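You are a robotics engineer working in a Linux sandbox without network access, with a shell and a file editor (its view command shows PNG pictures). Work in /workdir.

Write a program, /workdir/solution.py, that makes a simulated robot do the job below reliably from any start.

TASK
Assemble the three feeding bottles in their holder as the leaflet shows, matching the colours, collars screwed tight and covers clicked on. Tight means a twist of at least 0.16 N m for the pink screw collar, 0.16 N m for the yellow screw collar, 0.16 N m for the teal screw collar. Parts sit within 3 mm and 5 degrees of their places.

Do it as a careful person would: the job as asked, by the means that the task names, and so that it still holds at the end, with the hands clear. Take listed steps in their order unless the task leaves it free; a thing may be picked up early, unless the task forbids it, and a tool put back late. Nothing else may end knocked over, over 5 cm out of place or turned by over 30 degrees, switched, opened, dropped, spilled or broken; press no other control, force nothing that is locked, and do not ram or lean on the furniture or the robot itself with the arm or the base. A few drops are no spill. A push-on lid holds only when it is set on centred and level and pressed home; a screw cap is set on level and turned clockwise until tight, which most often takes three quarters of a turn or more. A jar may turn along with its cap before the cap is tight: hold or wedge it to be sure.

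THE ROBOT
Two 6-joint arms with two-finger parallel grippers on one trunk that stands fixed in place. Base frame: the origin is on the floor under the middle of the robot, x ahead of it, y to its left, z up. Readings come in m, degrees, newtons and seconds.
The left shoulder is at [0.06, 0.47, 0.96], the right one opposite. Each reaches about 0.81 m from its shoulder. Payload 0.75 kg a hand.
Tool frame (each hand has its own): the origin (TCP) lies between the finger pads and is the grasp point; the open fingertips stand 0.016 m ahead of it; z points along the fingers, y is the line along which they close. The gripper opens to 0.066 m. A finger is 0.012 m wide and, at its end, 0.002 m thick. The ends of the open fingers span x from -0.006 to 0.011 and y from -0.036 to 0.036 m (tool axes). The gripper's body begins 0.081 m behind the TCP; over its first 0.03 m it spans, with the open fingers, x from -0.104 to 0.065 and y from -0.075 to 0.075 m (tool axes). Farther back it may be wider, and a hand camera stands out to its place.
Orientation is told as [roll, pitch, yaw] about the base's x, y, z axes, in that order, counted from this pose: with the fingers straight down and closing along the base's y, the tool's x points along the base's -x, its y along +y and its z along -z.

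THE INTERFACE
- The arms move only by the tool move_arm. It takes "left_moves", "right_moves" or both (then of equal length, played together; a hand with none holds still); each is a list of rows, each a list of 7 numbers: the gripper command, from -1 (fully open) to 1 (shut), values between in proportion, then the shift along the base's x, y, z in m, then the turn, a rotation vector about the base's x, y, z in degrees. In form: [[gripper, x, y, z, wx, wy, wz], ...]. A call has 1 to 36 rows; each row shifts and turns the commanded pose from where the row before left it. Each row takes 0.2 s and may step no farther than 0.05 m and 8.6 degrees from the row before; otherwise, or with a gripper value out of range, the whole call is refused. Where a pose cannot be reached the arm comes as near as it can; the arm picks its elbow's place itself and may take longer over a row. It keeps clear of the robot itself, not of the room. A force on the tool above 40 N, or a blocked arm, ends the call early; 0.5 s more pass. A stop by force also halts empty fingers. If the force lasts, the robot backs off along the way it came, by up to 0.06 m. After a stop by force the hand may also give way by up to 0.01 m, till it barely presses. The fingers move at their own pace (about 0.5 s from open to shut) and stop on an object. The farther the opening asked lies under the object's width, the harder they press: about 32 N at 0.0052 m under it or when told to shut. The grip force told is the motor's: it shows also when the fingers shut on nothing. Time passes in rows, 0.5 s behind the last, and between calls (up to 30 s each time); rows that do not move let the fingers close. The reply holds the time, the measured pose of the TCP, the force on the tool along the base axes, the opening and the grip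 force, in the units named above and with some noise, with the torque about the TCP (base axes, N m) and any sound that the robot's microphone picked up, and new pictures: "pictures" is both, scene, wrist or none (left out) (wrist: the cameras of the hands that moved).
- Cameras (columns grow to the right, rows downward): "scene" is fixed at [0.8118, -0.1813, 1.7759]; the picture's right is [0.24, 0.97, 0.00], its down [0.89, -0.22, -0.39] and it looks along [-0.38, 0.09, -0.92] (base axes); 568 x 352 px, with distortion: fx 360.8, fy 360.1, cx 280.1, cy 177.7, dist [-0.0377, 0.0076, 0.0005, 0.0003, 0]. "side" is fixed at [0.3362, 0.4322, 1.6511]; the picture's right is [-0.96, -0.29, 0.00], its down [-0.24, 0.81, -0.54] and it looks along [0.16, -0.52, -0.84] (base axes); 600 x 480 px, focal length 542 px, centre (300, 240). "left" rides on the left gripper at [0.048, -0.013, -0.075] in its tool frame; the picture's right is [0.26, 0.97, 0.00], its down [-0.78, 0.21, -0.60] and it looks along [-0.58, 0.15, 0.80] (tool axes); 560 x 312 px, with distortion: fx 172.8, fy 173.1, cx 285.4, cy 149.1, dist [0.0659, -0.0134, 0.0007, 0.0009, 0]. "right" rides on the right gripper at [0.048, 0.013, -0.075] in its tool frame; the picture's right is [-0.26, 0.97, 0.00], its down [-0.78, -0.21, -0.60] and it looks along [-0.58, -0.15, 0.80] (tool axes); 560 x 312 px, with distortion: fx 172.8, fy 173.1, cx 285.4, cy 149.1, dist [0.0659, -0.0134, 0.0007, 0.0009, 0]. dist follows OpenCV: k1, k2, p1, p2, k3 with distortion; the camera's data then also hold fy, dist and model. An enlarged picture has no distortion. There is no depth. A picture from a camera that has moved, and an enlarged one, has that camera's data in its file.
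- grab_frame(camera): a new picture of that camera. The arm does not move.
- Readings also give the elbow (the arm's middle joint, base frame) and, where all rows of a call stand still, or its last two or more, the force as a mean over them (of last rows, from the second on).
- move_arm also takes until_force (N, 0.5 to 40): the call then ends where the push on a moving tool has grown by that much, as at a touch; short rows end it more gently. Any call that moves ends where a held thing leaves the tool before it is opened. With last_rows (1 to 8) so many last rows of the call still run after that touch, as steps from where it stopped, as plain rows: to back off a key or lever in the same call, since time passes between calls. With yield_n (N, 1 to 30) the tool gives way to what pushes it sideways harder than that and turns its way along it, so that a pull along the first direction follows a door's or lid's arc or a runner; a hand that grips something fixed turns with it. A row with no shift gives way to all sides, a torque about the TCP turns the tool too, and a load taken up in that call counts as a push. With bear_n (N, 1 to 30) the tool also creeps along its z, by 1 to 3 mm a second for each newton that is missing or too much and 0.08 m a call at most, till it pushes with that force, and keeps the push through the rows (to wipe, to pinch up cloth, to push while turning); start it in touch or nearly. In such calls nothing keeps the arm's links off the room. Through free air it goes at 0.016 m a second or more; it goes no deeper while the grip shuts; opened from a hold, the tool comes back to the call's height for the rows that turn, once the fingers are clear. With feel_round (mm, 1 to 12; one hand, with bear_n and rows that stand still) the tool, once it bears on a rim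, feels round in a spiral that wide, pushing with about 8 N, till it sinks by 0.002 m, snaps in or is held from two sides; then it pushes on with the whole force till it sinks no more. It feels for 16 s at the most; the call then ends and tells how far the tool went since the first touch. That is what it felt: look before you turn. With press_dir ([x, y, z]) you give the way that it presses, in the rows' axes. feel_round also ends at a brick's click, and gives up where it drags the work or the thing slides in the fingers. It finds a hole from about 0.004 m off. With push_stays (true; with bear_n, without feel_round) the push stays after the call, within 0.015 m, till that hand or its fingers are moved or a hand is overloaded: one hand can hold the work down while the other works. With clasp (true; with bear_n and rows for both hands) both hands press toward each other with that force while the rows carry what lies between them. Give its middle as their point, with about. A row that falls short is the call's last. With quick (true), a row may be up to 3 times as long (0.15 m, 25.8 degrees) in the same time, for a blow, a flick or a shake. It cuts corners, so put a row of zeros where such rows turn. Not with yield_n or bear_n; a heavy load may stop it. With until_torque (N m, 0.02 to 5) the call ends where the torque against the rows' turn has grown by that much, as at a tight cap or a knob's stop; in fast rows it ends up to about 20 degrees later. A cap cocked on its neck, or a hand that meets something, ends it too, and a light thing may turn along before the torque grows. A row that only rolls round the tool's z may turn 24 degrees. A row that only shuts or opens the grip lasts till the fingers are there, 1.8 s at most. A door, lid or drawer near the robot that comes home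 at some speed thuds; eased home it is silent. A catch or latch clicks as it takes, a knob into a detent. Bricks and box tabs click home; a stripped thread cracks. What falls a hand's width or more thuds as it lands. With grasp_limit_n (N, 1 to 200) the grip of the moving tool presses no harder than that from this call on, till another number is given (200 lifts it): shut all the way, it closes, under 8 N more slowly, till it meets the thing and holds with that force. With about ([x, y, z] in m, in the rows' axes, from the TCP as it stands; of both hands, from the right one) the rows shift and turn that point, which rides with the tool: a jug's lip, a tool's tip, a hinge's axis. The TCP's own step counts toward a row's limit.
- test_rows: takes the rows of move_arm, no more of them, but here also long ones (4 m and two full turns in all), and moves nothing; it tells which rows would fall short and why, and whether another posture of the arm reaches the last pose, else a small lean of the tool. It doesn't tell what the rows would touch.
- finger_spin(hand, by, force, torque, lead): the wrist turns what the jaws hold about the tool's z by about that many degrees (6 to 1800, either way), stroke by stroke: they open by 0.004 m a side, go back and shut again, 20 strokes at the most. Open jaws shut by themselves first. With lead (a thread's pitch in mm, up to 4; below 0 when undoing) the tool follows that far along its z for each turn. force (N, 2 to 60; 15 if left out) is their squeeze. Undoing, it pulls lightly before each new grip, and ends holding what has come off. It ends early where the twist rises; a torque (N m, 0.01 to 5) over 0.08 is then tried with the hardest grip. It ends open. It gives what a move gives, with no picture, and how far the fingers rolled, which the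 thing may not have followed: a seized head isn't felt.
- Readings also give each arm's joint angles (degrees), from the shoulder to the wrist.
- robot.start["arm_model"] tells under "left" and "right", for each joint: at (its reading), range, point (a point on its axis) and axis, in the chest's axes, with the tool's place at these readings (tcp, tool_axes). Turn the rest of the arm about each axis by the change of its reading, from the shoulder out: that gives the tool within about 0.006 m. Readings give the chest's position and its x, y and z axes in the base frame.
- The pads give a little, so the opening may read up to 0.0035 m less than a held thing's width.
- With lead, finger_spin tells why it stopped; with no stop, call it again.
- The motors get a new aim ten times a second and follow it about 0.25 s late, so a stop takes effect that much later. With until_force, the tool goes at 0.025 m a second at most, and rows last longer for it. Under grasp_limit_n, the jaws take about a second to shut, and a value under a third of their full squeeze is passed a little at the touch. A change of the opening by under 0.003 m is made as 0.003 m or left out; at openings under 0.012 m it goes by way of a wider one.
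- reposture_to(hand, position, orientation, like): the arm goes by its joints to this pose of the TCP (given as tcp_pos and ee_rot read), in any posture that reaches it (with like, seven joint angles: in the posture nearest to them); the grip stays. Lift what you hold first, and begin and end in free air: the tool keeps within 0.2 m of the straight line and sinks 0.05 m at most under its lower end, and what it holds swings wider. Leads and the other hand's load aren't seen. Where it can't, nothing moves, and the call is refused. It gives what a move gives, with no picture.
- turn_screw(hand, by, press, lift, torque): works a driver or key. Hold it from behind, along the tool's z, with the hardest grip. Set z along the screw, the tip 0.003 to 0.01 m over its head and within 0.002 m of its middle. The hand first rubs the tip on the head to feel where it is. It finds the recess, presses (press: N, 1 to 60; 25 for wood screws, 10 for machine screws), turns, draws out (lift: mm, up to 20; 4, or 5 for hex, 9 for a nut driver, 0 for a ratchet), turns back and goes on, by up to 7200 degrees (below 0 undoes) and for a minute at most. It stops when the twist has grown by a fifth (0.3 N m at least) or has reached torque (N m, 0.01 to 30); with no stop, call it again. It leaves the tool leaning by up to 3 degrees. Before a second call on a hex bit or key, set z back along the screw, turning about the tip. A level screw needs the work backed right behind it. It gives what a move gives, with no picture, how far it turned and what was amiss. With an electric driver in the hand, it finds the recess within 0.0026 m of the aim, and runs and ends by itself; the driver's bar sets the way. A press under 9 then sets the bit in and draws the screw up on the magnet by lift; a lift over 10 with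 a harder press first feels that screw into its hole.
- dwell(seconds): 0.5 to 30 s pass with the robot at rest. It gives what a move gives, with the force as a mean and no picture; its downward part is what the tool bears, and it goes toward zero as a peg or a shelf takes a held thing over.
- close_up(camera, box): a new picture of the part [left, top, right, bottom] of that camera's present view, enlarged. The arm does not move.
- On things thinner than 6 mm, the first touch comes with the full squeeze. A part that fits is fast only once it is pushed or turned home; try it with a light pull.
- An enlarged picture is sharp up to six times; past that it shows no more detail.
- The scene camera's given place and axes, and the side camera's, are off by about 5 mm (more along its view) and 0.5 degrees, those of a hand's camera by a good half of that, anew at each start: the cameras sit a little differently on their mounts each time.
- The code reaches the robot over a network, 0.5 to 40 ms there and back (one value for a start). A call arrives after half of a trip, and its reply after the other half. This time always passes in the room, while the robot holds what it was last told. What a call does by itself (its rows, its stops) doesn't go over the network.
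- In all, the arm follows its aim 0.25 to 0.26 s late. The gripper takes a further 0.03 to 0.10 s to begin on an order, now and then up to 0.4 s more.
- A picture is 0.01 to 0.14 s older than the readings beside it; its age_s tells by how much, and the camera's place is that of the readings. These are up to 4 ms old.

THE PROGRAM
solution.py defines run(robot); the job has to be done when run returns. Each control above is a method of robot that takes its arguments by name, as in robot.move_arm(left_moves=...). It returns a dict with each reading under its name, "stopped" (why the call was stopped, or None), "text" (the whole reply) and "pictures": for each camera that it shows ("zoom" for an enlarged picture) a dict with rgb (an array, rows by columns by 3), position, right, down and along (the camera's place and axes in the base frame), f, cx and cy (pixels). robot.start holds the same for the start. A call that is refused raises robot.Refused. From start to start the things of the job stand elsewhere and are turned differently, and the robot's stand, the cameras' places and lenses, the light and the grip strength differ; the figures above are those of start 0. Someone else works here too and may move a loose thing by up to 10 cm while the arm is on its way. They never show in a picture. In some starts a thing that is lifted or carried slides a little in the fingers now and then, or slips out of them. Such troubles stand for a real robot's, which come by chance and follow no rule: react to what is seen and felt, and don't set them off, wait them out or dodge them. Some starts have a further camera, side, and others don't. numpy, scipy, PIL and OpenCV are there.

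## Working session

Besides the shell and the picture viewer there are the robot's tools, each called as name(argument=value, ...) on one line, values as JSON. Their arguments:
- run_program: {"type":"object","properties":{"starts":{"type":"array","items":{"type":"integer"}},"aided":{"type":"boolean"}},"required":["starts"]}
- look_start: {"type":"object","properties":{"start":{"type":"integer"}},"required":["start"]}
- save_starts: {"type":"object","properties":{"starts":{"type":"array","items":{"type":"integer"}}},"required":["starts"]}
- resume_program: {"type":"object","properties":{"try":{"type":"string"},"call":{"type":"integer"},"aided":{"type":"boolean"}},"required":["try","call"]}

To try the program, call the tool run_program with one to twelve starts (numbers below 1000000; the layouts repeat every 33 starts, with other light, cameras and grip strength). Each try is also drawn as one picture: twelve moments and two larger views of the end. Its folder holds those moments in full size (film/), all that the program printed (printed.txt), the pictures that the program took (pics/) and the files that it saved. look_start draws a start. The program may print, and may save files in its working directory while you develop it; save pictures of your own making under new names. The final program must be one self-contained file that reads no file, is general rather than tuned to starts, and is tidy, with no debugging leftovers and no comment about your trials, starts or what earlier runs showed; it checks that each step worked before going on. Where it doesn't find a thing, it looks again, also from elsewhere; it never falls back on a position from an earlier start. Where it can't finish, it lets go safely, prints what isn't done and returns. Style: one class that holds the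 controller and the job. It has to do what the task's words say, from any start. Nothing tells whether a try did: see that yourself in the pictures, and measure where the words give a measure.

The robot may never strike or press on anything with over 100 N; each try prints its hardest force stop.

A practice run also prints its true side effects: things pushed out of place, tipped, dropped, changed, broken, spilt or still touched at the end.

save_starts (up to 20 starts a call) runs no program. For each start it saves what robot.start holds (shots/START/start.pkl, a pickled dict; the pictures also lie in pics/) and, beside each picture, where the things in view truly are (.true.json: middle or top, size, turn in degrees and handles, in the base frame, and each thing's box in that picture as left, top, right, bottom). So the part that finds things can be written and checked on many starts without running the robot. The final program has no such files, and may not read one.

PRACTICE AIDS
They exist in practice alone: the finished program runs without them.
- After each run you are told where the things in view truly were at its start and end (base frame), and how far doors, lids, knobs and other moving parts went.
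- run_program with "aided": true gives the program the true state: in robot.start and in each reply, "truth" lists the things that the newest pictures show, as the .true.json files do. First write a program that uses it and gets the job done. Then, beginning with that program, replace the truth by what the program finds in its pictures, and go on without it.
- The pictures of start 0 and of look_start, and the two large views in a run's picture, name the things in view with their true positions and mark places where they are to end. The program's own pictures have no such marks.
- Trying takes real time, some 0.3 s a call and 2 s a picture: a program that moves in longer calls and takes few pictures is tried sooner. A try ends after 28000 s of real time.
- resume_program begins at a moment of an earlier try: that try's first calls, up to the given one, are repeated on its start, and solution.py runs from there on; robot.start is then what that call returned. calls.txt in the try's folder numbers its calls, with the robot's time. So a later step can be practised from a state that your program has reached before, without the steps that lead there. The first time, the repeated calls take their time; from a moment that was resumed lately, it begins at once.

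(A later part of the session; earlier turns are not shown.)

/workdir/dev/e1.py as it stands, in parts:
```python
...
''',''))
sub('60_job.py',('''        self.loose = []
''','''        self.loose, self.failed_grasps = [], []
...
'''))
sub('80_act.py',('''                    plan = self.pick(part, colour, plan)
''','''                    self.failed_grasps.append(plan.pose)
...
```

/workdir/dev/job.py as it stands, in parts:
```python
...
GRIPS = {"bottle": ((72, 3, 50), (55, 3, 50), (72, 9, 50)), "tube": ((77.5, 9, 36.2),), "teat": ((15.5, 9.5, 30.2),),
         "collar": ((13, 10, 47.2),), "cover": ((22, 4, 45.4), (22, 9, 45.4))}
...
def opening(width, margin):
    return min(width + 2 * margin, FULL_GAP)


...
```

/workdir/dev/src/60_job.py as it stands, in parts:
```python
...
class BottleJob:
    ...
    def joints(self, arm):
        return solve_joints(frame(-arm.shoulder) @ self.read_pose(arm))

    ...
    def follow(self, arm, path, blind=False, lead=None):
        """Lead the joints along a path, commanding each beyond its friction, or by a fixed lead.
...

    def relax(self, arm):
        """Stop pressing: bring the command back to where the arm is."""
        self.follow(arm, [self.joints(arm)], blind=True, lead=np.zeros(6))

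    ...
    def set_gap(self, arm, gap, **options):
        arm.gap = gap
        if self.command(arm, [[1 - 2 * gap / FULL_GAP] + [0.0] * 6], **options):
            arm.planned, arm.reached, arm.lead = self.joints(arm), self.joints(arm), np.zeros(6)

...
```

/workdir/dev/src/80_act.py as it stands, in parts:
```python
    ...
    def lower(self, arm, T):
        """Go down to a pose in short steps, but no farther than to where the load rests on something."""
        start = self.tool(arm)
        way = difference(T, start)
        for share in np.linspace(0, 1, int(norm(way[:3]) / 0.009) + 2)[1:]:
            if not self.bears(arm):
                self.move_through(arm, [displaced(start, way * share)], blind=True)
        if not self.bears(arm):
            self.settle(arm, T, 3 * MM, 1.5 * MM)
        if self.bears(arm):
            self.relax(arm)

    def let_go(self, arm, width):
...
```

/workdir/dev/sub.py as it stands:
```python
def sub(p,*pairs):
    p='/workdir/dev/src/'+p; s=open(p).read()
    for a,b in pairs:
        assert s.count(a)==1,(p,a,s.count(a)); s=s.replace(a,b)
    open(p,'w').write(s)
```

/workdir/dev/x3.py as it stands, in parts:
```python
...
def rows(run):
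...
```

```bash
cd /workdir/runs; sed -n 515,521p 028_start188/calls.txt | cut -c1-400; sed -n 1,60p ../dev/x3.py; grep -n "^5[0-3][0-9] " 028_start188/calls.log | cut -d: -f2- | cut -c1-175
```

```text
515 648.3 s move_arm
516 649.7 s move_arm
517 650.4 s move_arm
518 653.8 s move_arm
519 654.5 s move_arm
520 655.4 s move_arm
521 656.3 s move_arm
import re,sys,numpy as np
np.set_printoptions(precision=1,suppress=True,linewidth=200)
def rows(run):
    cmd={}
    for l in open('../runs/%s/calls.log'%run):
        if ' move_arm ' not in l: continue
        w=l.split(); b=re.findall(r'\[([^\]]*)\]',l); f=lambda s:np.array(s.replace(',',' ').split(),float)
        d,p,r,F,M=[f(x) for x in b[:5]]; h=w[2]
        if h not in cmd: cmd[h]=None
        if cmd[h] is None or 'commanded pose is now' in l: cmd[h]=p.copy()
        else: cmd[h]=cmd[h]+d[:3]
        yield int(w[0]),h,w[4],d,cmd[h].copy(),p,r,F,M,float(re.search(r'gap (\S+)',l)[1])
if __name__=='__main__':
  for n,h,g,d,c,p,r,F,M,gap in rows(sys.argv[1]):
    if int(sys.argv[2])<=n<=int(sys.argv[3]): print(n,h,g,'cmd-meas',c-p,'at',p,r,'F',F)
500 move_arm r 1 g1.00 [ 8.5  0.9 35.3  1.3 -3.   0.3] {} t 629.8 [499.5 -43.3 887.4] [-3.5, -18.1, -0.8] F [-6.7 -8.1 -1.9] M [ 0.16 -0.04  0.03] gap 46.8 31.8  right joints 
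501 move_arm r 1 g-0.67 [0. 0. 0. 0. 0. 0.] {} t 630.7 [499.5 -43.4 887.9] [-3.5, -18.1, -0.8] F [-4.5 -7.4 -1.7] M [ 0.16 -0.1   0.03] gap 54.9 0.0  right joints allow a turn
502 move_arm r 2 g-0.67 [ 8.1 -1.7  8.   1.9 -2.8 -0.1] {} t 631.7 [506.4 -43.2 882.2] [-2.5, -20.1, -0.9] F [10.3 12.  -1.2] M [-0.1   0.16 -0.05] gap 54.9 0.0  right joints 
503 move_arm r 12 g-0.67 [  0.1  -6.3 -32.6  -3.5   1.8  95.4] {} t 634.6 [507.8 -50.2 871.9] [0.0, -18.5, 93.3] F [-10.9  -8.3  -1. ] M [ 0.05 -0.13 -0.08] gap 54.9 0.2  righ
505 move_arm r 1 g-0.67 [ 2.9  4.7 39.2  2.1 -3.2  0.4] {} t 635.5 [510.3 -47.4 884.7] [-1.0, -19.3, 94.0] F [ 0.1  0.4 -3.7] M [ 0.1  -0.13 -0.06] gap 54.9 0.0  right joints 
506 move_arm r 1 g-0.67 [ -2.4  -1.5 -18.1  -1.1   1.2  -0.3] {} t 636.2 [508.2 -47.7 879.8] [-0.9, -18.9, 94.0] F [9.8 6.7 1.3] M [-0.06  0.17  0.04] gap 54.9 0.0  right join
507 move_arm r 1 g1.00 [0. 0. 0. 0. 0. 0.] {'grasp_limit_n': 200} t 637.6 [507.9 -47.8 879.4] [-0.9, -18.7, 94.0] F [9.4 7.4 1.8] M [-0.12  0.1   0.04] gap 46.2 32.0  right jo
508 move_arm r 1 g1.00 [ -2.4 -12.1 -41.8  -4.8   2.1   0.3] {} t 638.5 [507.3 -48.8 879.2] [-1.6, -18.5, 94.1] F [ 7.  11.1 18. ] M [ 0.2   0.42 -0.04] gap 46.2 32.3  right j
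509 move_arm r 14 g1.00 [-11.1  15.    0.9  -0.7  -2.  -96. ] {} t 641.8 [507.3 -45.8 879. ] [-2.4, -18.2, -1.6] F [-4.5 -9.2 13.9] M [ 0.06 -0.23  0.11] gap 46.2 31.6  right 
510 move_arm r 1 g1.00 [12.8 -1.  35.1  1.5 -3.2 -0.3] {} t 642.6 [508.2 -43.8 886.4] [-2.6, -18.4, -1.9] F [-0.6  0.3  1.1] M [-0.2   0.26 -0.02] gap 46.2 32.3  right joints 
511 move_arm r 1 g-0.67 [0. 0. 0. 0. 0. 0.] {} t 643.5 [508.7 -43.  887.3] [-2.4, -18.6, -1.9] F [-9.4 -9.3 -2.2] M [ 0.1  -0.08  0.06] gap 55.2 0.3  right joints allow a turn
512 move_arm r 2 g-0.67 [-1.3  0.3  7.6  1.  -2.4  0.8] {} t 644.5 [506.8 -44.9 872.3] [-2.6, -19.6, -1.1] F [10.1 11.7  0.1] M [-0.09  0.15 -0.04] gap 55.2 0.1  right joints 
513 move_arm r 12 g-0.67 [  1.1  -6.  -23.8  -3.4   1.3  95.4] {} t 647.4 [507.6 -51.1 871. ] [-0.5, -18.8, 93.6] F [-9.2 -7.4 -0.5] M [ 0.06 -0.15 -0.04] gap 55.2 0.1  right 
515 move_arm r 1 g-0.67 [ 0.7  3.9  6.9  0.1 -0.5  0.1] {} t 648.3 [509.5 -47.7 878.1] [-0.4, -19.1, 93.7] F [-10.9  -9.1  -1.7] M [ 0.12 -0.1  -0.03] gap 55.2 0.0  right join
516 move_arm r 1 g1.00 [0. 0. 0. 0. 0. 0.] {'grasp_limit_n': 200} t 649.7 [509.4 -47.4 878.5] [-0.6, -18.9, 93.7] F [-8.4 -8.   0.6] M [ 0.11 -0.13 -0.03] gap 46.5 32.6  right
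517 move_arm r 1 g1.00 [ -1.4 -11.  -21.6  -3.7   0.6   0.3] {} t 650.4 [508.9 -47.3 878.1] [-1.2, -18.1, 94.2] F [ 7.1  6.6 17.6] M [0.08 0.47 0.06] gap 46.5 32.2  right join
518 move_arm r 14 g1.00 [-12.5  13.6   0.9  -0.7  -2.  -96.1] {} t 653.8 [505.9 -46.2 878.4] [-2.4, -18.0, -1.3] F [-3.6 -8.3  8.7] M [ 0.17 -0.28  0.06] gap 46.5 31.9  right 
519 move_arm r 1 g1.00 [11.2 -0.3 35.4  1.2 -2.8  0.2] {} t 654.5 [506.1 -44.1 887.9] [-2.8, -18.1, -1.0] F [ -9.4 -10.5  -2.9] M [-0.02  0.11  0.02] gap 46.5 31.8  right join
520 move_arm r 1 g-0.67 [0. 0. 0. 0. 0. 0.] {} t 655.4 [507.3 -43.4 891.2] [-2.7, -18.7, -1.1] F [-8.6 -9.7 -2.2] M [ 0.08 -0.15  0.04] gap 55.5 0.1  right joints allow a turn
521 move_arm r 2 g-0.67 [ 0.3  1.3  4.4  1.4 -2.4  0. ] {} t 656.3 [506.4 -44.6 874.6] [-2.7, -19.6, -0.8] F [10.5 11.7 -0.3] M [-0.07  0.16 -0.08] gap 55.5 0.1  right joints 
522 move_arm r 12 g-0.67 [  1.9  -5.9 -27.   -3.3   1.3  95.2] {} t 659.4 [508.9 -48.5 870.4] [-0.4, -18.9, 93.4] F [-10.3  -7.7  -1.2] M [ 0.01 -0.14 -0.05] gap 55.5 0.0  rig
524 move_arm r 1 g-0.67 [ 2.   3.4 33.   1.4 -2.4  0.2] {} t 660.2 [510.1 -47.8 877.7] [-0.5, -18.8, 93.6] F [-1.7 -1.6 -3.6] M [ 0.11 -0.1  -0.03] gap 55.5 0.2  right joints 
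525 move_arm r 1 g1.00 [0. 0. 0. 0. 0. 0.] {'grasp_limit_n': 200} t 661.7 [510.1 -48.  878.6] [-0.7, -18.6, 93.7] F [3.6 3.8 0.7] M [ 0.07 -0.03 -0.01] gap 46.8 32.1  right jo
526 move_arm r 1 g1.00 [ -3.2 -13.  -46.4  -5.1   2.4   0.3] {} t 662.4 [509.6 -49.2 877.9] [-1.1, -17.3, 94.2] F [-6.2 -2.7 11.1] M [ 0.23  0.18 -0.04] gap 46.8 32.3  right j
527 move_arm r 14 g1.00 [-13.7  14.2   0.9  -0.7  -2.  -96. ] {} t 665.8 [503.7 -45.6 878.5] [-2.5, -17.7, -1.1] F [-3.5 -7.9  9.2] M [ 0.13 -0.19  0.1 ] gap 46.5 31.4  right 
528 move_arm r 1 g1.00 [ 9.5  0.2 35.3  1.2 -2.8  0.4] {} t 666.6 [504.5 -43.6 891.5] [-2.7, -18.0, -0.7] F [-10.8 -12.   -2. ] M [ 0.05  0.02 -0.01] gap 46.5 31.4  right join
529 move_arm r 1 g-0.67 [0. 0. 0. 0. 0. 0.] {} t 667.5 [506.  -43.4 893.6] [-2.7, -18.5, -0.7] F [ -9.4 -10.5  -1.2] M [ 0.1  -0.01  0.05] gap 55.5 0.0  right joints allow a t
530 move_arm r 2 g-0.67 [ 2.4  1.3  0.6  1.3 -2.6 -0.4] {} t 668.4 [505.1 -44.3 871.5] [-3.2, -19.4, -1.1] F [10.2 10.3 -0.6] M [-0.1   0.12 -0.03] gap 55.5 0.0  right joints 
531 move_arm r 12 g-0.67 [  3.4  -6.  -24.4  -2.9   1.1  95.6] {} t 671.4 [508.3 -48.6 870.6] [-0.1, -19.0, 93.5] F [-11.3  -8.9  -0.3] M [ 0.05 -0.15 -0.03] gap 55.5 0.1  rig
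533 move_arm r 1 g-0.67 [ 2.7  3.4 38.2  1.7 -3.1  0.1] {} t 672.4 [511.2 -47.4 883.7] [-1.0, -19.0, 93.9] F [ 9.8  6.7 -0.6] M [-0.06  0.12  0.03] gap 55.5 0.0  right joints 
534 move_arm r 1 g-0.67 [-2.8 -0.2 -9.7 -0.2  0.6  0.1] {} t 673.1 [509.  -47.8 875. ] [-0.8, -19.0, 93.7] F [12.2  9.5 -0.1] M [-0.16  0.09  0.04] gap 55.5 0.1  right joints 
535 move_arm r 1 g1.00 [0. 0. 0. 0. 0. 0.] {'grasp_limit_n': 200} t 674.5 [508.7 -47.  875.7] [-0.9, -19.2, 93.8] F [10.2  7.9  0.5] M [-0.17  0.11  0.01] gap 46.8 31.7  right
536 move_arm r 2 g1.00 [ -3.  -12.8 -50.5  -5.2   2.7   0.3] {} t 675.6 [508.6 -48.9 875.2] [-1.2, -18.2, 94.3] F [-0.4  0.  16.1] M [0.11 0.35 0.06] gap 46.8 31.9  right join
537 move_arm r 14 g1.00 [-11.2  13.9   0.9  -0.7  -1.9 -96.1] {} t 678.9 [507.  -46.5 874.4] [-1.6, -18.5, -1.4] F [-3.7 -7.5 12.7] M [ 0.06 -0.24  0.08] gap 46.8 32.0  right 
538 move_arm r 1 g1.00 [11.9 -1.1 34.2  2.2 -3.1  0.4] {} t 679.6 [507.4 -46.4 874.4] [-1.5, -18.9, -1.4] F [6.4 8.  7.9] M [-0.27  0.26 -0.1 ] gap 46.8 32.4  right joints all
539 move_arm r 1 g-0.67 [0. 0. 0. 0. 0. 0.] {} t 681.0 [507.4 -46.4 874.1] [-1.5, -18.9, -1.4] F [1.3 2.1 1.2] M [-0.02  0.03  0.  ] gap 54.9 0.1  right joints allow a turn ab
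```

```bash
cd /workdir/dev; cat > x10.py <<'EOF'
from x3 import *
import glob,os
A=[]
for run in sorted(glob.glob('../runs/%s_*'%sys.argv[1])):
    run=os.path.basename(run); L=open('../runs/%s/log.txt'%run).read().split('\n'); R={r[0]:r for r in rows(run)}; out=[]
    for l in L:
        w=l.split()
        if len(w)>2 and w[2]=='leaning': n0=int(w[0]); e0=np.array(re.findall(r'\[([^\]]*)\]',l)[0].split(),float)
        if len(w)>2 and w[2]=='stroke':
            n=int(w[0]); e=np.array(re.findall(r'\[([^\]]*)\]',l)[0].split(),float); k=n+1
            while k in R and R[k][2]=='g1.00': k+=1
            if k not in R: continue
            W=float(w[3])>0
            A.append((W,R[n0][7][2],R[n][7][2],e[2],R[k-1][5][2]-R[n+W][5][2],R[k][5][2]-R[k-1][5][2],np.hypot(*e[:2]),np.hypot(*e[3:5])))
A=np.array(A)
for W in (0,1):
    B=A[A[:,0]==W]; print('wedge',W,len(B))
    for i,name in enumerate(['Fz start','Fz end','z err end','rise in relax','rise on opening','lateral','tilt'],1): print('%16s'%name,np.percentile(B[:,i],[0,2,10,50,90,98,100]))
EOF
python x10.py 028; python x10.py 026
```

```text
wedge 0 256
        Fz start [ 8.2 10.7 12.9 15.4 18.1 19.4 21.8]
          Fz end [ 6.1  8.1  9.6 12.4 14.6 16.1 16.8]
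       z err end [-3.6 -3.1 -2.5 -1.2 -0.3  0.6  1.4]
   rise in relax [-0.2  0.   0.1  1.5  6.6  9.5 13. ]
 rise on opening [-5.3 -3.6 -1.2  0.2  2.1  4.1  6.9]
         lateral [0.6 1.3 2.1 3.6 5.1 5.8 7.2]
            tilt [0.3 1.  1.4 1.9 3.  3.4 3.6]
wedge 1 37
        Fz start [ 7.9  8.5 10.  12.6 14.3 16.5 17.4]
          Fz end [ 7.5  7.7  8.7 11.3 14.1 14.7 14.7]
       z err end [-4.1 -3.5 -3.  -1.7 -0.7 -0.2 -0.1]
   rise in relax [-0.4 -0.3 -0.1  0.2  0.8  2.3  2.9]
 rise on opening [-5.7 -2.4 -0.5  0.1  1.   2.1  2.4]
         lateral [1.3 1.4 1.8 2.9 4.8 5.9 7.5]
            tilt [0.1 0.3 0.7 1.2 1.7 2.2 2.5]
wedge 0 198
        Fz start [10.9 12.4 14.3 16.9 18.7 20.4 21. ]
          Fz end [ 6.1  7.6  9.7 12.8 15.4 16.7 17.9]
       z err end [-6.4 -4.4 -1.9 -0.7  0.2  0.8  1.4]
   rise in relax [-0.1  0.6  1.5  7.  11.6 13.1 16.3]
 rise on opening [-8.5 -5.4 -2.4  0.3  2.   3.1  5. ]
         lateral [ 1.1  1.9  3.2  5.4  8.7 10.3 10.7]
            tilt [1.2 1.4 1.8 2.4 3.  3.5 3.7]
wedge 1 27
        Fz start [ 8.8  9.   9.3 12.3 14.9 16.1 16.2]
          Fz end [ 7.5  7.6  8.4 11.3 16.1 18.6 18.8]
       z err end [-2.2 -2.1 -2.  -1.1 -0.1  0.2  0.2]
   rise in relax [0.  0.  0.3 2.3 5.9 9.  9.5]
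 rise on opening [-2.9 -1.7 -0.1  0.7  3.7  4.1  4.2]
         lateral [0.9 1.3 2.2 3.6 5.6 7.2 7.3]
            tilt [0.8 0.9 1.  1.4 2.1 2.5 2.5]
```

```bash
cd /workdir/runs; show(){ n=$(grep -n "$2" 028_start$1/log.txt | head -1 | cut -d: -f1); sed -n "$((n-$3)),$((n+$4))p" 028_start$1/log.txt | cut -c1-170; echo; }; show 161 "left the tool" 7 12; show 161 "does not sit well" 18 14; show 170 "MISHAP" 3 8
```

```text
 102   151  ===== bottle 1 real 457 cpu 32
 102   151  plan right 0.224 True 50.000 20.000
 105   162  locate bottle d [-1.5  1.   1.8  0.1  0.1  0. ] 0.29 0.84 at [-124.1 -113.2   54.5] tilt 0.1
 107   163  locate bottle d [ 0.3  0.  -0.6  0.  -0.1  0. ] 0.36 0.81 at [-123.9 -113.2   53.9] tilt 0.2
 109   166  gripped 49.000 15.800 [ 0.4 -0.5 -2. ]
 112   168  inspect bottle d [-0.4  0.2 -0.1  0.1 -0.1  0. ] 1.00 0.81 in hand [0.1 0.7 6.9] axis [-0.347 -0.001 -0.938]
 112   168  seat cost 2 [20.3 20.3]
 113   171  MISHAP stopped in row 6 (right hand): the held thing left the tool; the commanded pose is now the measured one @ advance:2031 seat:1851 travel:1168 go_clear:1
 113   171  ===== bottle 1 real 523 cpu 33
 117   177  track 0.552 [-0.2  1.  -0.  -0.   0.  -0. ]
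 130   177  surveyed 13 of 13 ycov:t18/q0.87 tcov:t1/q0.77 tub:t88/q0.79 pcov:t1/q0.64 tub:t79/q0.75 pcol:t0/q0.69 tcol:t0/q0.67 ycol:t0/q0.66 ybot:t0/q0.44 tub:t5/q0.60 
 130   177  plan right 0.223 True 50.000 20.000
 132   192  locate bottle d [-1.6  1.5  1.4  0.1  0.1  0. ] 0.29 0.83 at [-122.8 -112.3   54.5] tilt 0.1
 134   194  locate bottle d [ 0.1 -0.  -0.5 -0.  -0.1 -0. ] 0.32 0.79 at [-122.7 -112.4   54. ] tilt 0.2
 136   196  gripped 48.600 16.100 [ 0.7 -0.4 -1.4]
 139   199  inspect bottle d [-0.8  0.2  0.4 -0.3 -0.7  0. ] 1.00 0.88 in hand [1.  0.9 6.8] axis [-0.335  0.012 -0.942]
 139   199  seat cost 2 [19.6 19.6]
 141   205  inspect bottle d [-0.1 -0.   0.1  0.1 -0.1 -0. ] 1.00 0.83 in hand [1.  1.  6.7] axis [-0.334  0.013 -0.943]
 141   205  stack yellow d [-0.2 -1.2 -0.5  0.  -0.   0. ] 204.00 0.76 at [24.8 -1.2  8.5] tilt 0.0
 143   206  inspect bottle d [ 0.   0.  -0.1 -0.1 -0.1 -0. ] 1.00 0.86 in hand [1.  1.  6.7] axis [-0.334  0.014 -0.942]

 764   968  plan right 0.557 True 45.400 35.000
 766   970  locate cover d [ 1.2 -0.5  0.1  0.2  0.1  0. ] 0.86 0.96 at [ 135.7 -239.5   21. ] tilt 0.4
 768   972  locate cover d [-0.3  0.2 -0.3 -0.2  0.1  0. ] 0.81 0.92 at [ 135.4 -239.3   20.7] tilt 0.2
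 770   975  gripped 42.800 12.500 [ 1.5  2.8 -0.6]
 773   977  inspect cover d [ 1.3  1.1 -0.4 -0.1 -0.4 -0. ] 1.00 0.81 in hand [1.3 0.1 7.8] axis [-0.573  0.001 -0.82 ]
 773   977  seat cost 4 [44. 35.]
 775   982  inspect cover d [-0.4  0.6 -0.   0.4  0.   0. ] 1.00 0.81 in hand [1.1 0.7 8.1] axis [-0.569 -0.003 -0.823]
 775   982  stack pink d [-0.3 -1.7 -1.3  0.   0.1  0. ] 72.00 0.79 at [24.6 78.3  7.7] tilt 0.1
 777   985  inspect cover d [-0.2 -0.7  0.1  0.2  0.1  0. ] 1.00 0.90 in hand [1.5 0.6 7.6] axis [-0.567 -0.006 -0.824]
 777   985  stack pink d [-0.5 -0.2 -0.7 -0.   0.   0. ] 94.00 0.87 at [24.2 78.1  8.3] tilt 0.0
 779   986  lined [-0.641 -0.001 -0.934 -0.273  0.29   0.107]
 781   988  dipped [ 0.883 -0.466  0.872  0.176  0.043 -0.229] [-2.8, -3.3, 4.6]
 783   990  hooked [-0.2 -0.3  2.1  0.9 -1.5 -1.3] [-6.3, -6.5, 1.6]
 785   992  inspect cover d [-0.2  0.2 -0.   0.1  0.   0. ] 1.00 0.87 in hand [1.4 0.9 7.6] axis [-0.566 -0.007 -0.824]
 785   992  stack pink d [ 0.8  5.1  0.6 -2.1 -0.3 -0. ] 101.00 0.74 at [25.6 79.5  9.6] tilt 2.1
 785   992  down [-0.5 -5.9  4.9] [-9.4, -9.0, 3.5]
 788   996  stack pink d [-2.  -9.2 -0.2  2.2 -1.5 -0. ] 65.00 0.64 at [25.4 79.6  8.9] tilt 2.6
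 788   996  seated cover d [  7.1   7.1   5.4 -12.6  16.2  -0. ] 0.66 0.71 at [ 22.   76.  127.8] tilt 20.5
 788   996  MISHAP the cover of the pink bottle does not sit well @ advance:2031 seat:1887
 788   996  ===== cover 3 real 4900 cpu 97
 792  1004  track 0.564 [-0.333  0.219 -0.     0.     0.    -0.064]
 805  1004  surveyed 2 of 3 ycov:t19/q0.85 tcov:t1/q0.80
 807  1012  stack pink d [-0.6 -0.9  1.8  0.1  0.1 -0. ] 136.00 0.72 at [24.3 79.2 10.8] tilt 0.1
 807  1012  seated cover d [  9.4   8.2   1.7 -12.7  15.2   0. ] 0.75 0.85 at [ 27.9  82.1 126.1] tilt 19.8
 807  1012  plan right 1.219 True 45.400 60.000
 810  1024  locate cover d [ 0.2 -0.7 -3.   0.3  0.  -0.1] 0.77 0.89 at [ 34.3  86.5 145.3] tilt 19.6
 812  1025  locate cover d [ 0.   0.   0.1 -1.   0.7  0.1] 0.76 0.92 at [ 34.3  86.5 145.3] tilt 20.8
 814  1028  gripped 45.000 13.000 [-0.711  0.633 -0.886]
 817  1030  inspect cover d [-1.3  0.6 -0.1 -0.1  0.5 -0.1] 1.00 0.94 in hand [-0.2  0.5  8.2] axis [-0.868 -0.005 -0.497]
 817  1030  seat cost 4 [51.2 60.2]
 819  1035  inspect cover d [ 0.1  0.2  0.  -0.5 -0.3  0.1] 1.00 0.94 in hand [-0.2  0.6  8.2] axis [-0.865  0.004 -0.501]
 819  1035  stack pink d [-1.2 -0.3 -1.1  0.   0.   0. ] 44.00 0.98 at [23.7 79.7  7.9] tilt 0.0
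 821  1038  inspect cover d [ 0.2 -0.   0.  -0.3 -0.6  0.1] 1.00 0.91 in hand [-0.4  0.6  8.4] axis [-0.86   0.011 -0.509]

  93   155  ===== bottle 1 real 428 cpu 33
  93   155  plan left 1.003 True 50.000 55.000
  96   165  locate bottle d [-0.4  0.4 -0.   0.5 -0.2 -0.3] -0.43 0.02 at [158.5 434.7  11.4] tilt 91.8
  96   165  MISHAP a bottle is not where it was seen @ advance:2029 pick:1767 locate:1652
  96   165  ===== bottle 1 real 450 cpu 33
 102   173  track 0.591 [ 0.058  0.27  -0.    -0.     0.    -0.001]
 115   173  surveyed 13 of 13 ycov:t90/q0.88 pcov:t1/q0.84 tcov:t1/q0.81 pbot:t89/q0.47 tcol:t1/q0.75 tub:t79/q0.76 ycol:t1/q0.69 tub:t80/q0.72 pcol:t20/q0.67 tub:t89/q0.
 115   173  plan left 0.767 True 50.000 50.000
 117   190  locate bottle d [-2.  -2.2  3.   0.8  0.7 -1.3] 0.69 0.77 at [202.2 342.2  15.3] tilt 87.6
 117   190  plan left 0.857 True 50.000 50.000
 119   192  locate bottle d [ 0.  -0.  -0.9 -0.  -0.   0.5] 0.75 0.73 at [202.3 342.2  14.4] tilt 87.6
 121   194  locate bottle d [ 0.3  0.2  0.2 -0.2 -0.2  0. ] 0.67 0.77 at [202.5 342.4  14.6] tilt 87.9
```

```bash
cd /workdir/runs; sed -n '/^ 2[89][0-9] /,/^ 41[0-9] /p' 028_start183/log.txt | grep -v "inspect\|stack " | cut -c1-150 | head -70
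```

```text
 281   377  seat cost 4 [87.8 69.8]
 284   386  audit tube -0.163 0.921
 287   388  lined [ 0.641 -0.144 -0.536  0.36  -0.072 -0.297]
 288   390  dipped [ 0.5  0.4  1.4  0.1 -0.4 -0. ] [-5.7, -6.7, 3.0]
 289   390  hooked [-0.6 -0.4 -0.4 -0.5  0.3  1.3] [-6.6, -7.0, 3.5]
 291   393  down [13.8  1.8 14.2] [-0.2, -0.4, -1.0]
 292   394  relaxed 13.894
 299   400  lined [-0.043 -0.579 -0.184 -0.363  0.592  0.766]
 302   403  dipped [ 0.8  0.3  4.9 -0.1 -0.7 -0.1] [-2.1, -4.4, 6.4]
 304   404  hooked [-0.   1.1  5.3  0.2 -0.3 -0. ] [-6.6, -8.5, 10.0]
 306   407  down [ 1.1 -0.6 12.9] [-3.1, -3.1, 4.2]
 307   408  relaxed 12.959
 312   412  lined [-0.449  0.195  0.109  0.275  0.019 -0.474]
 314   414  dipped [ 0.6 -1.   4.1 -0.2 -0.7 -0.1] [-4.9, -5.1, 8.1]
 316   416  hooked [-0.   0.3  5.9  0.1  0.6  0.9] [-4.5, -3.4, 7.4]
 318   418  down [-9.7 -3.9 13.3] [-3.2, -1.9, 5.8]
 319   419  relaxed 13.213
 326   425  lined [-0.056  0.048 -0.409  0.077  0.126 -0.239]
 329   428  dipped [ 1.2  0.4  4.   0.5 -0.5  0.3] [3.6, 4.0, 7.9]
 331   429  hooked [0.  0.1 4.9 0.2 0.9 0.9] [-6.0, -6.9, 8.5]
 333   431  down [ 1.1  0.4 12.4] [-7.1, -8.2, 6.5]
 334   432  relaxed 12.598
 335   433  MISHAP the teat does not go onto the pink bottle's place @ advance:2031 seat:1876
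 335   433  ===== teat 3 real 1591 cpu 70
 339   436  aside 1.934 [0.492 0.013 0.75 ] [0. 0. 1.]
 351   453  track 0.568 [ 0.01   0.962  0.     0.     0.    -0.049]
 366   453  surveyed 9 of 9 pcov:t1/q0.87 tcov:t1/q0.84 ycov:t1/q0.83 tcol:t1/q0.73 pcol:t0/q0.72 ycol:t0/q0.60 tea:t1/q0.47 tea:t1/q0.45 tea:t16/q0.4
 368   466  seated teat d [ 0.6  0.2 -3.8 -0.3 -0.2 -0. ] -0.38 0.59 at [ 25.   80.9 113.4] tilt 0.3
 368   466  plan left 0.272 True 30.200 40.000
 370   471  locate teat d [1.6 2.4 0.8 0.4 0.5 0. ] 0.49 0.97 at [-112.6   58.6   15.2] tilt 0.5
 372   473  locate teat d [-0.3  0.1 -0.8 -0.3 -0.2 -0. ] 0.55 0.98 at [-112.9   58.7   14.5] tilt 0.4
 374   477  gripped 26.700 4.200 [-0.4 -2.1  0.2]
 377   479  seat cost 4 [58.3 40.3]
 379   482  audit tube 0.466 0.945
 382   484  lined [ 0.5  0.7 -1.5  0.2 -0.1 -0.1]
 383   485  dipped [ 0.753  0.144  0.839  0.064  0.095 -0.156] [0.2, -0.4, 1.8]
 385   487  hooked [-1.1  0.6  0.9  0.1 -0.6  2.2] [-7.0, 4.3, 1.1]
 387   489  down [ 1.5 -2.1  5.7] [-10.7, 6.3, 2.2]
 388   490  relaxed 5.755
 393   495  lined [-0.236  0.522  0.215 -0.049  0.134 -0.279]
 394   497  dipped [ 0.1  1.5 -1.6 -0.2  0.1  0.1] [-0.7, 1.7, 5.0]
 396   498  hooked [-0.3 -0.4  1.   1.1  0.2  1.4] [-5.9, 4.2, 2.7]
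 398   500  down [ 0.6 -1.5  1.5] [-8.2, 4.6, 3.0]
 401   503  seated teat d [-0.5 -0.9 -0.   1.8  1.3 -0. ] 0.44 0.80 at [ 25.8  79.8 118.1] tilt 2.2
 401   503  MISHAP the teat of the pink bottle does not sit well @ advance:2031 seat:1887
 401   503  ===== teat 3 real 1895 cpu 82
 407   513  track 0.569 [-0.1  1.   0.   0.   0.  -0.1]
 422   513  surveyed 8 of 9 pcov:t1/q0.90 tcov:t1/q0.83 ycov:t1/q0.83 tcol:t1/q0.72 pcol:t0/q0.71 ycol:t0/q0.59 tea:t1/q0.45 tea:t1/q0.44
 424   527  seated teat d [-0.8  0.1  1.  -0.   0.1  0. ] 0.57 0.94 at [ 23.5  81.3 117.9] tilt 0.1
 424   527  plan right 0.410 True 30.200 40.000
 427   538  locate teat d [-0.6  0.3  0.4  0.3  0.9  0. ] 0.58 0.95 at [ -58.1 -206.2   15.3] tilt 0.1
 429   539  locate teat d [ 0.  -0.1 -0.1  0.   0.1  0. ] 0.52 0.98 at [ -58.1 -206.3   15.2] tilt 0.2
 431   543  gripped 26.700 3.700 [ 1.4  0.4 -0.7]
 434   545  seat cost 4 [57.9 39.9]
 436   550  audit tube 0.305 0.888
 440   553  lined [-0.1 -0.3 -1.8  0.1 -0.1 -0.3]
 442   554  dipped [-0.575  0.247 -0.599  0.181  0.027 -0.045] [0.2, -0.3, 2.1]
 444   556  hooked [0.1 0.3 1.6 0.7 0.2 1.8] [-5.1, -5.4, 1.9]
 446   559  down [0.4 0.2 1.8] [-9.2, -8.9, 1.4]
 449   561  seated teat d [-0.5  0.   1.1 -0.2  0.6  0. ] 0.48 0.92 at [ 25.1   0.1 119. ] tilt 0.6
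 449   561  ===== teat 1 real 2109 cpu 92
 449   561  plan right 0.335 True 30.200 25.000
 451   565  locate teat d [-0.6  0.4  0.3  0.1  0.6  0. ] 0.40 0.96 at [-139.3 -281.4   15.2] tilt 1.0
 453   566  locate teat d [ 0.2  0.1 -0.4 -0.1 -0.3 -0. ] 0.46 0.98 at [-139.1 -281.3   14.8] tilt 0.7
 456   571  gripped 26.400 6.700 [ 2.   0.2 -1.1]
 459   573  seat cost 4 [44.4 26.4]
 461   577  audit tube 0.430 0.872
 463   578  lined [-0.557 -0.195 -0.324 -0.048 -0.22  -0.1  ]
 464   580  dipped [-1.1  0.5  0.7 -0.1 -0.4  0.3] [2.5, 0.6, 2.0]
 466   582  hooked [-0.  -0.4  2.7  1.1 -1.   1.7] [-3.9, -3.1, 1.1]
```

```bash
cd /workdir/dev; python - <<'EOF'
from sub import sub
sub('60_job.py',('''    def relax(self, arm):
        """Stop pressing: bring the command back to where the arm is."""
        self.follow(arm, [self.joints(arm)], blind=True, lead=np.zeros(6))''','''    def relax(self, arm, lead=np.zeros(6)):
        """Stop pressing: bring the command back to where the arm is."""
        self.follow(arm, [self.joints(arm)], blind=True, lead=lead)'''))
sub('80_act.py',('''        self.relax(arm)
        self.set_gap(arm, opening(GRIPS["collar"]''','''        self.relax(arm, lead / 3)
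        self.set_gap(arm, opening(GRIPS["collar"]'''))
EOF
python build.py; ls ../runs | grep -E "start(4|37|70|103|136)$"; cat u10.py; cat src/30_shapes.py; ls ../shots/4/pics
```

```text
003_start4
004_start4
005_start4
024_start103
024_start136
from u8 import *
def describe(j,p,pl):
    G=inverse(p.T)@pl.pose; tip=apply(G,UP*.016); pts=hand_points(opening(pl.width,pl.margin)); pts[:,3]=0; pts[:,4]=1
    return f"{pl.arm.name[0]}{pl.cost:.1f} w{pl.width*1e3:.0f} m{pl.margin*1e3:.0f} tip(r{np.hypot(*tip[:2])*1e3:.0f},h{tip[2]*1e3:.0f}) room{j.clearance(pl.pose[None],pts)[0]*1e3:.1f} q{np.degrees(j.joints_for(pl.arm,pl.pose))[[1,2,4]].round().astype(int)}"
if __name__=='__main__':
  for i in map(int,sys.argv[1:]):
    j,p=setup(i); o=f'{i} {p.kind}:'; t0=time.time()
    for dx in (-5,0,5):
        for a in j.arms: a.errors[6]=dx*MM
        pl=j.plan_pick(p,p.colour or 'pink'); o+=' | '+(describe(j,p,pl) if pl else 'FAIL')
    print(o,'%.0fs'%(time.time()-t0),flush=True)


# ---------------------------------------------------------------- shapes

GRAIN = 0.25 * MM
GLASS_FLOOR = (24.5 * MM, 3 * MM)


def lathe(paint, profile, anchor=None):
    """A turned shape from its section: (radius, height[, paint from here on]) in mm, anticlockwise."""
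    start = np.array([corner[:2] for corner in profile]) * MM
    end = np.roll(start, -1, 0)
    along = unit(end - start)
    radius, height = start.max(0)
    section = np.zeros((int(height / GRAIN) + 4, int(radius / GRAIN) + 3), np.uint8)
    cv2.fillPoly(section, [np.int32((start / GRAIN + [0, 1]) * 16)], 1, shift=4)
    section[0] = 0
    envelope = np.maximum.accumulate(section[:, ::-1], 1)[:, ::-1]
    field = cv2.distanceTransform(1 - envelope, cv2.DIST_L2, 5) - cv2.distanceTransform(envelope, cv2.DIST_L2, 5)
    opaque = section.copy()
    if paint == "glass":
        band = next(index for index, corner in enumerate(profile) if len(corner) > 2)
        opaque[:] = 0
        opaque[int(start[band, 1] / GRAIN):int(end[band, 1] / GRAIN), -9:-2] = 1
    skin = [circle(*(a + (b - a) * share), int(1000 * max(a[0], b[0])) + 4)
            for a, b in zip(start, end) if b[1] > a[1]
            for share in np.linspace(0, 1, int(norm(b - a) / 0.008) + 2)]
    return Record(start=start, end=end, along=along, normal=np.c_[along[:, 1], -along[:, 0]],
                  paint=np.array([PAINT[corner[2] if len(corner) > 2 else paint] for corner in profile]),
                  main_paint=PAINT[paint], radius=radius, height=height, section=section, opaque=opaque,
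                  field=field * GRAIN, middle=UP * height / 2, anchor=UP * (anchor * MM if anchor else height / 2),
                  skin=np.unique(np.vstack(skin).round(5), axis=0), stencils={})


def circle(radius, height, count):
    angle = np.arange(count) * 2 * np.pi / count
    return np.c_[radius * np.cos(angle), radius * np.sin(angle), np.full(count, height)]


def section_cells(shape, points):
    row = np.clip(points[..., 2] / GRAIN + 1.5, 0, shape.section.shape[0] - 1).astype(int)
    column = np.minimum(np.hypot(points[..., 0], points[..., 1]) / GRAIN + 0.5, shape.section.shape[1] - 1)
    return row, column.astype(int)


def shape_distance(shape, points):
    """Distance of points (in the shape's frame) from its outside; negative within."""
    radial = np.maximum(np.hypot(points[..., 0], points[..., 1]) - shape.radius, 0)
    axial = np.maximum(np.abs(points[..., 2] - shape.height / 2) - shape.height / 2, 0)
    inner = shape.field[section_cells(shape, points)]
    return np.where(radial + axial > 0, np.hypot(radial + np.maximum(inner, 0), axial), inner)


def box_distance(points, middle, half):
    outside = np.abs(points - middle) - half
    return norm(np.maximum(outside, 0)) + np.minimum(outside.max(-1), 0)


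def make_shape(kind, colour):
    if kind == "bottle":
        return lathe("glass", [(0, 0), (22.5, 0), (24.8, 2), (25, 70, colour), (25.1, 82), (23, 89), (18.7, 95),
                               (18.7, 106), (15.6, 106), (15.6, 96), (0, 96)])
    if kind == "tube":
        return lathe("blue", [(0, 0), (2.8, 0), (3.9, 1.2), (3.9, 61), (15.2, 71.2), (15.2, 76.2), (18.1, 76.2),
                              (18.1, 78.8), (12.8, 78.8), (12.8, 87.2), (9.8, 87.2), (9.8, 76), (0, 66)], anchor=76)
    if kind == "teat":
        return lathe("cream", [(13.5, 0), (18.3, 0), (18.3, 2.5), (15.1, 2.5), (15.1, 11), (14, 17), (10.5, 23),
                               (6.5, 27.5), (5.2, 31), (5.9, 36), (5.2, 39.7), (3, 42.3), (0, 43), (0, 28),
                               (13.5, 14)], anchor=14)
    if kind == "collar":
        return lathe(colour, [(19.7, 0), (23.6, 0), (23.6, 17), (20, 17), (20, 23), (15.75, 23), (15.75, 16.7),
                              (19.7, 16.7)])
    if kind == "cover":
        return lathe("pale " + colour, [(20.5, 0), (23.1, 0), (22.5, 31), (20.6, 41), (15.9, 47), (0, 47), (0, 44),
                                        (20.5, 30)])
    return lathe("white", [(25.3, 0), (30.2, 0), (30.2, 14, colour), (30.7, 14, colour), (30.7, 23.3, colour),
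                           (28, 23.3), (25.3, 20.5)])


SHAPES = {(kind, colour): make_shape(kind, colour) for kind in STEPS + ("ring",)
          for colour in ((None,) if kind in ("tube", "teat") else COLOURS)}
# Circles of points on a bottle's coloured band (weight 1) and on the clear wall beside it.
BAND = np.vstack([np.c_[circle(radius * MM, height * MM, 24), np.full(24, weight)] for radius, height, weight in
                  ((25, 66, -1.5), (25, 72, 1), (25, 76, 1), (25, 80, 1), (24, 86, -1.5))])
# How each kind of part can rest: its usual tilt from upright, and the range on uneven ground (degrees).
# Tilts under 60 degrees need something to lean on.
RESTS = {"bottle": ((0, 0, 0), (90, 81, 99)),
         "tube": ((0, 0, 0), (79, 67, 91), (44, 36, 60), (180, 180, 180)),
         "teat": ((0, 0, 0), (25, 16, 31), (111, 99, 126)),
         "collar": ((0, 0, 0), (20, 14, 26), (90, 90, 90), (180, 180, 180)),
         "cover": ((0, 0, 0), (20, 14, 26), (91, 79, 103), (180, 180, 180))}

# The work board, from the middle of its mat: boxes as (middle, half size), and the holder's rings.
BOARD_THICKNESS = 0.012
TABLE = (np.array([0.14, 0, -0.012]), np.array([0.345, 0.605, 0]))
BOARD = (np.array([0, 0, -0.006]), np.array([0.16, 0.35, 0.006]))
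HOLDER = (np.array([0.025, 0, 0.00375]), np.array([0.042, 0.122, 0.00375]))
JIG = (np.array([0.025, 0, 0.004]), np.array([0.054, 0.134, 0.004]))
RACK = (np.array([0.1, 0.22, 0.021]), np.array([0.016, 0.086, 0.021]))
RING_PLACES = {colour: frame([0.025, 0.08 * (1 - index), 0.009]) for index, colour in enumerate(COLOURS)}
LEAFLET_SIZE, LEAFLET_SLOPE = (0.3, 0.42), 61 * DEG


def ground_height(points, supports):
    """Height of the table, or of the supports on it, under points given in the board's frame."""
    ground = np.full(points.shape[:-1], -BOARD_THICKNESS)
    for middle, half in supports:
        ground[(np.abs(points - middle) < half - 2 * MM)[..., :2].all(-1)] = middle[2] + half[2]
    return ground


def resting_pose(shape, anchor, heading, tilts, board, supports=None):
    """Of these tilts, the one at which the shape lies lowest over the anchor, on the supports or on level ground."""
    poses = frame(anchor) @ turn(2, heading) @ turn(1, np.asarray(tilts) * DEG) @ frame(-shape.anchor)
    local = inverse(board) @ poses
    points = shape.skin @ np.swapaxes(local[:, :3, :3], 1, 2) + local[:, None, :3, 3]
    if supports is None:
        ground = ground_height(apply(inverse(board), anchor), (BOARD, JIG))
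    else:
        ground = ground_height(points, supports)
    poses[:, 2, 3] += (ground - points[..., 2]).max(1)
    return poses[np.argmin(poses[:, 2, 3] + poses[:, 2, 2] * 0.8 * shape.anchor[2])]
000_left.json
000_left.png
000_left.true.json
000_right.json
000_right.png
000_right.true.json
000_scene.json
000_scene.png
000_scene.true.json
000_side.json
000_side.png
000_side.true.json
```

```bash
cd /workdir/dev; cat u8.py; grep -n "tube\|plan\|MISHAP\|gripped" ../runs/024_start103/log.txt | cut -c1-160 | sed -n 1,200p | tail -42; ls ../runs/024_start103/ck ../runs/024_start136/ck; ls ../runs/024_start103/v | grep locate_tube
```

```text
from u6 import *
def setup(i):
    _,kind,xy=[f for f in fails() if f[0]==i][0]
    j=mk(i); p=min([p for p in j.loose if p.kind==kind],key=lambda p:norm(p.T[:2,3]-xy))
    j.loose=[q for q in j.loose if STEPS.index(q.kind)>STEPS.index(kind) or q is p]
    for c in COLOURS:
        for k in STEPS[:STEPS.index(kind)]: j.stacks[c].append(Record(kind=k,shape=SHAPES[k,None if k in('tube','teat') else c],T=j.seat_pose(k,c)))
    return j,p
if __name__=='__main__':
  i=int(sys.argv[1]); j,p=setup(i); arm=j.arms[0]; rng=np.random.default_rng(0); N=400000
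  h=rng.uniform(3,60,N); ah=rng.uniform(9,17,N); sl=rng.uniform(15,165,N); sk=rng.uniform(-40,40,N); ro=rng.integers(0,2,N)*np.pi; tu=rng.uniform(0,360,N)
  P=p.T@turn(2,tu*DEG)@frame(UP*h[:,None]*MM)@turn(0,sk*DEG)@turn(1,np.pi-sl*DEG)@turn(2,ro)@frame(-UP*ah[:,None]*MM)
  s=np.maximum(strain(j.joints_for(arm,P)),strain(j.joints_for(arm,frame(UP*.02)@P))); ok=np.flatnonzero((s<8)&(P[:,2,2]<0)&(np.abs(P[:,2,1])<.72)); print(len(ok))
  pts=hand_points(.0078+.008); pts[:,4]=1; pts[:,3]*=0
  room=np.concatenate([j.clearance(c,pts,None,.012) for c in np.array_split(P[ok],len(ok)//150+1)])
  for k in np.argsort(-room)[:12]:
    a=ok[k]; print('room %.1f strain %.1f h %.0f ahead %.0f slant %.0f skew %.0f roll %.0f ytilt %.0f'%(room[k]*1e3,s[a],h[a],ah[a],sl[a],sk[a],ro[a]/DEG,np.degrees(np.arcsin(P[a,2,1]))),np.degrees(j.joints_for(arm,P[a])).round())
20:  51    75  hardest tube 0.715 [141.6 200.1  19. ]
21:  51    75  plan left 25.996 False 9.000 98.000
22:  53   100  locate tube d [-1.   0.3 -0.3 -0.5 -0.1 -0.4] 0.89 0.94 at [140.6 200.4  18.7] tilt 78.9
23:  55   101  locate tube d [-0.   0.1 -0.2 -0.  -0.  -0. ] 0.77 0.95 at [140.6 200.5  18.5] tilt 78.9
24:  60   110  gripped 7.800 14.900 [-0.02  -0.117  0.737]
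25:  62   112  MISHAP a tube is not in the fingers @ pick:1765 inspect:1647
28:  82   125  hardest tube 0.712 [139.  202.5  18.6]
29:  82   125  plan left 27.460 False 9.000 90.000
30:  84   146  locate tube d [-0.9  0.5 -0.  -0.1 -0.  -0.1] 0.85 0.93 at [138.1 203.   18.6] tilt 78.9
31:  86   147  locate tube d [ 0.1 -0.3  0.1 -0.2 -0.  -0. ] 0.75 0.96 at [138.2 202.7  18.7] tilt 78.8
32:  91   153  gripped 1.700 13.700 [-0.2 -1.5  0.7]
33:  91   153  MISHAP the fingers do not meet a tube @ pick:1759
36: 110   164  hardest tube 0.712 [139.9 203.9  18.3]
37: 110   164  plan left 26.670 False 9.000 98.000
38: 112   187  locate tube d [-0.9  0.2 -0.1 -0.2 -0.1 -0.3] 0.90 0.95 at [139.  204.1  18.2] tilt 79.1
39: 114   188  locate tube d [ 0.2  0.2 -0.1 -0.   0.   0. ] 0.81 0.97 at [139.2 204.3  18.2] tilt 79.1
40: 116   192  gripped 1.500 13.900 [ 2.9 -0.8  2.9]
41: 116   192  MISHAP the fingers do not meet a tube @ pick:1759
44: 135   203  hardest tube 0.713 [141.9 204.8  18.3]
45: 135   203  plan left 24.408 False 9.000 94.000
46: 137   223  locate tube d [-0.9  0.3 -0.1 -0.4 -0.1 -0.3] 0.89 0.92 at [141.  205.2  18.2] tilt 79.1
47: 139   225  locate tube d [ 0.1 -0.1  0.1  0.1  0.   0. ] 0.82 0.96 at [141.1 205.1  18.4] tilt 79.2
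48: 141   227  gripped 1.400 24.200 [ 2.1 -0.6  2.4]
49: 141   227  MISHAP the fingers do not meet a tube @ pick:1759
52: 160   239  hardest tube 0.711 [141.  207.2  18.4]
53: 160   239  plan left 23.485 False 21.000 90.000
54: 162   261  locate tube d [-1.1  0.2 -0.2 -1.5  0.  -0.4] 0.86 0.90 at [139.9 207.4  18.2] tilt 78.9
55: 164   262  locate tube d [0.2 0.1 0.1 0.2 0.  0.2] 0.82 0.98 at [140.1 207.4  18.3] tilt 79.0
56: 169   267  gripped 19.600 11.800 [1.1 1.8 0.6]
57: 171   270  MISHAP stopped in row 3 (left hand): the held thing left the tool; the commanded pose is now the measured one @ pick:1764 lift_clear:1772 lift:11
60: 190   281  hardest tube 0.711 [142.6 209.9  18.5]
61: 190   281  plan left 23.139 False 9.000 90.000
62: 192   303  locate tube d [-2.5  0.1 -0.1 -0.2  0.   0. ] -0.05 0.40 at [140.1 210.   18.5] tilt 79.5
63: 192   303  MISHAP a tube is not where it was seen @ pick:1742 locate:1633
66: 211   312  hardest tube 0.711 [142.6 209.9  18.6]
67: 211   312  plan left 23.048 False 21.000 90.000
68: 213   337  locate tube d [-1.   0.1  0.3 -1.   0.  -0.3] 0.87 0.93 at [141.6 209.9  18.9] tilt 78.8
69: 215   338  locate tube d [-0.1  0.2  0.1 -0.   0.   0. ] 0.82 0.97 at [141.5 210.1  19. ] tilt 78.7
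70: 219   342  gripped 0.000 17.500 [ 2.1  2.7 -1.9]
71: 219   342  MISHAP the fingers do not meet a tube @ pick:1759
../runs/024_start103/ck:
33_calibrated.pkl

../runs/024_start136/ck:
33_calibrated.pkl
0053_locate_tube.jpg
0053_locate_tube.pkl
0055_locate_tube.jpg
0055_locate_tube.pkl
0084_locate_tube.jpg
0084_locate_tube.pkl
0086_locate_tube.jpg
0086_locate_tube.pkl
0112_locate_tube.jpg
0112_locate_tube.pkl
0114_locate_tube.jpg
0114_locate_tube.pkl
0137_locate_tube.jpg
0137_locate_tube.pkl
0139_locate_tube.jpg
0139_locate_tube.pkl
0162_locate_tube.jpg
0162_locate_tube.pkl
0164_locate_tube.jpg
0164_locate_tube.pkl
0192_locate_tube.jpg
0192_locate_tube.pkl
0213_locate_tube.jpg
0213_locate_tube.pkl
0215_locate_tube.jpg
0215_locate_tube.pkl
```

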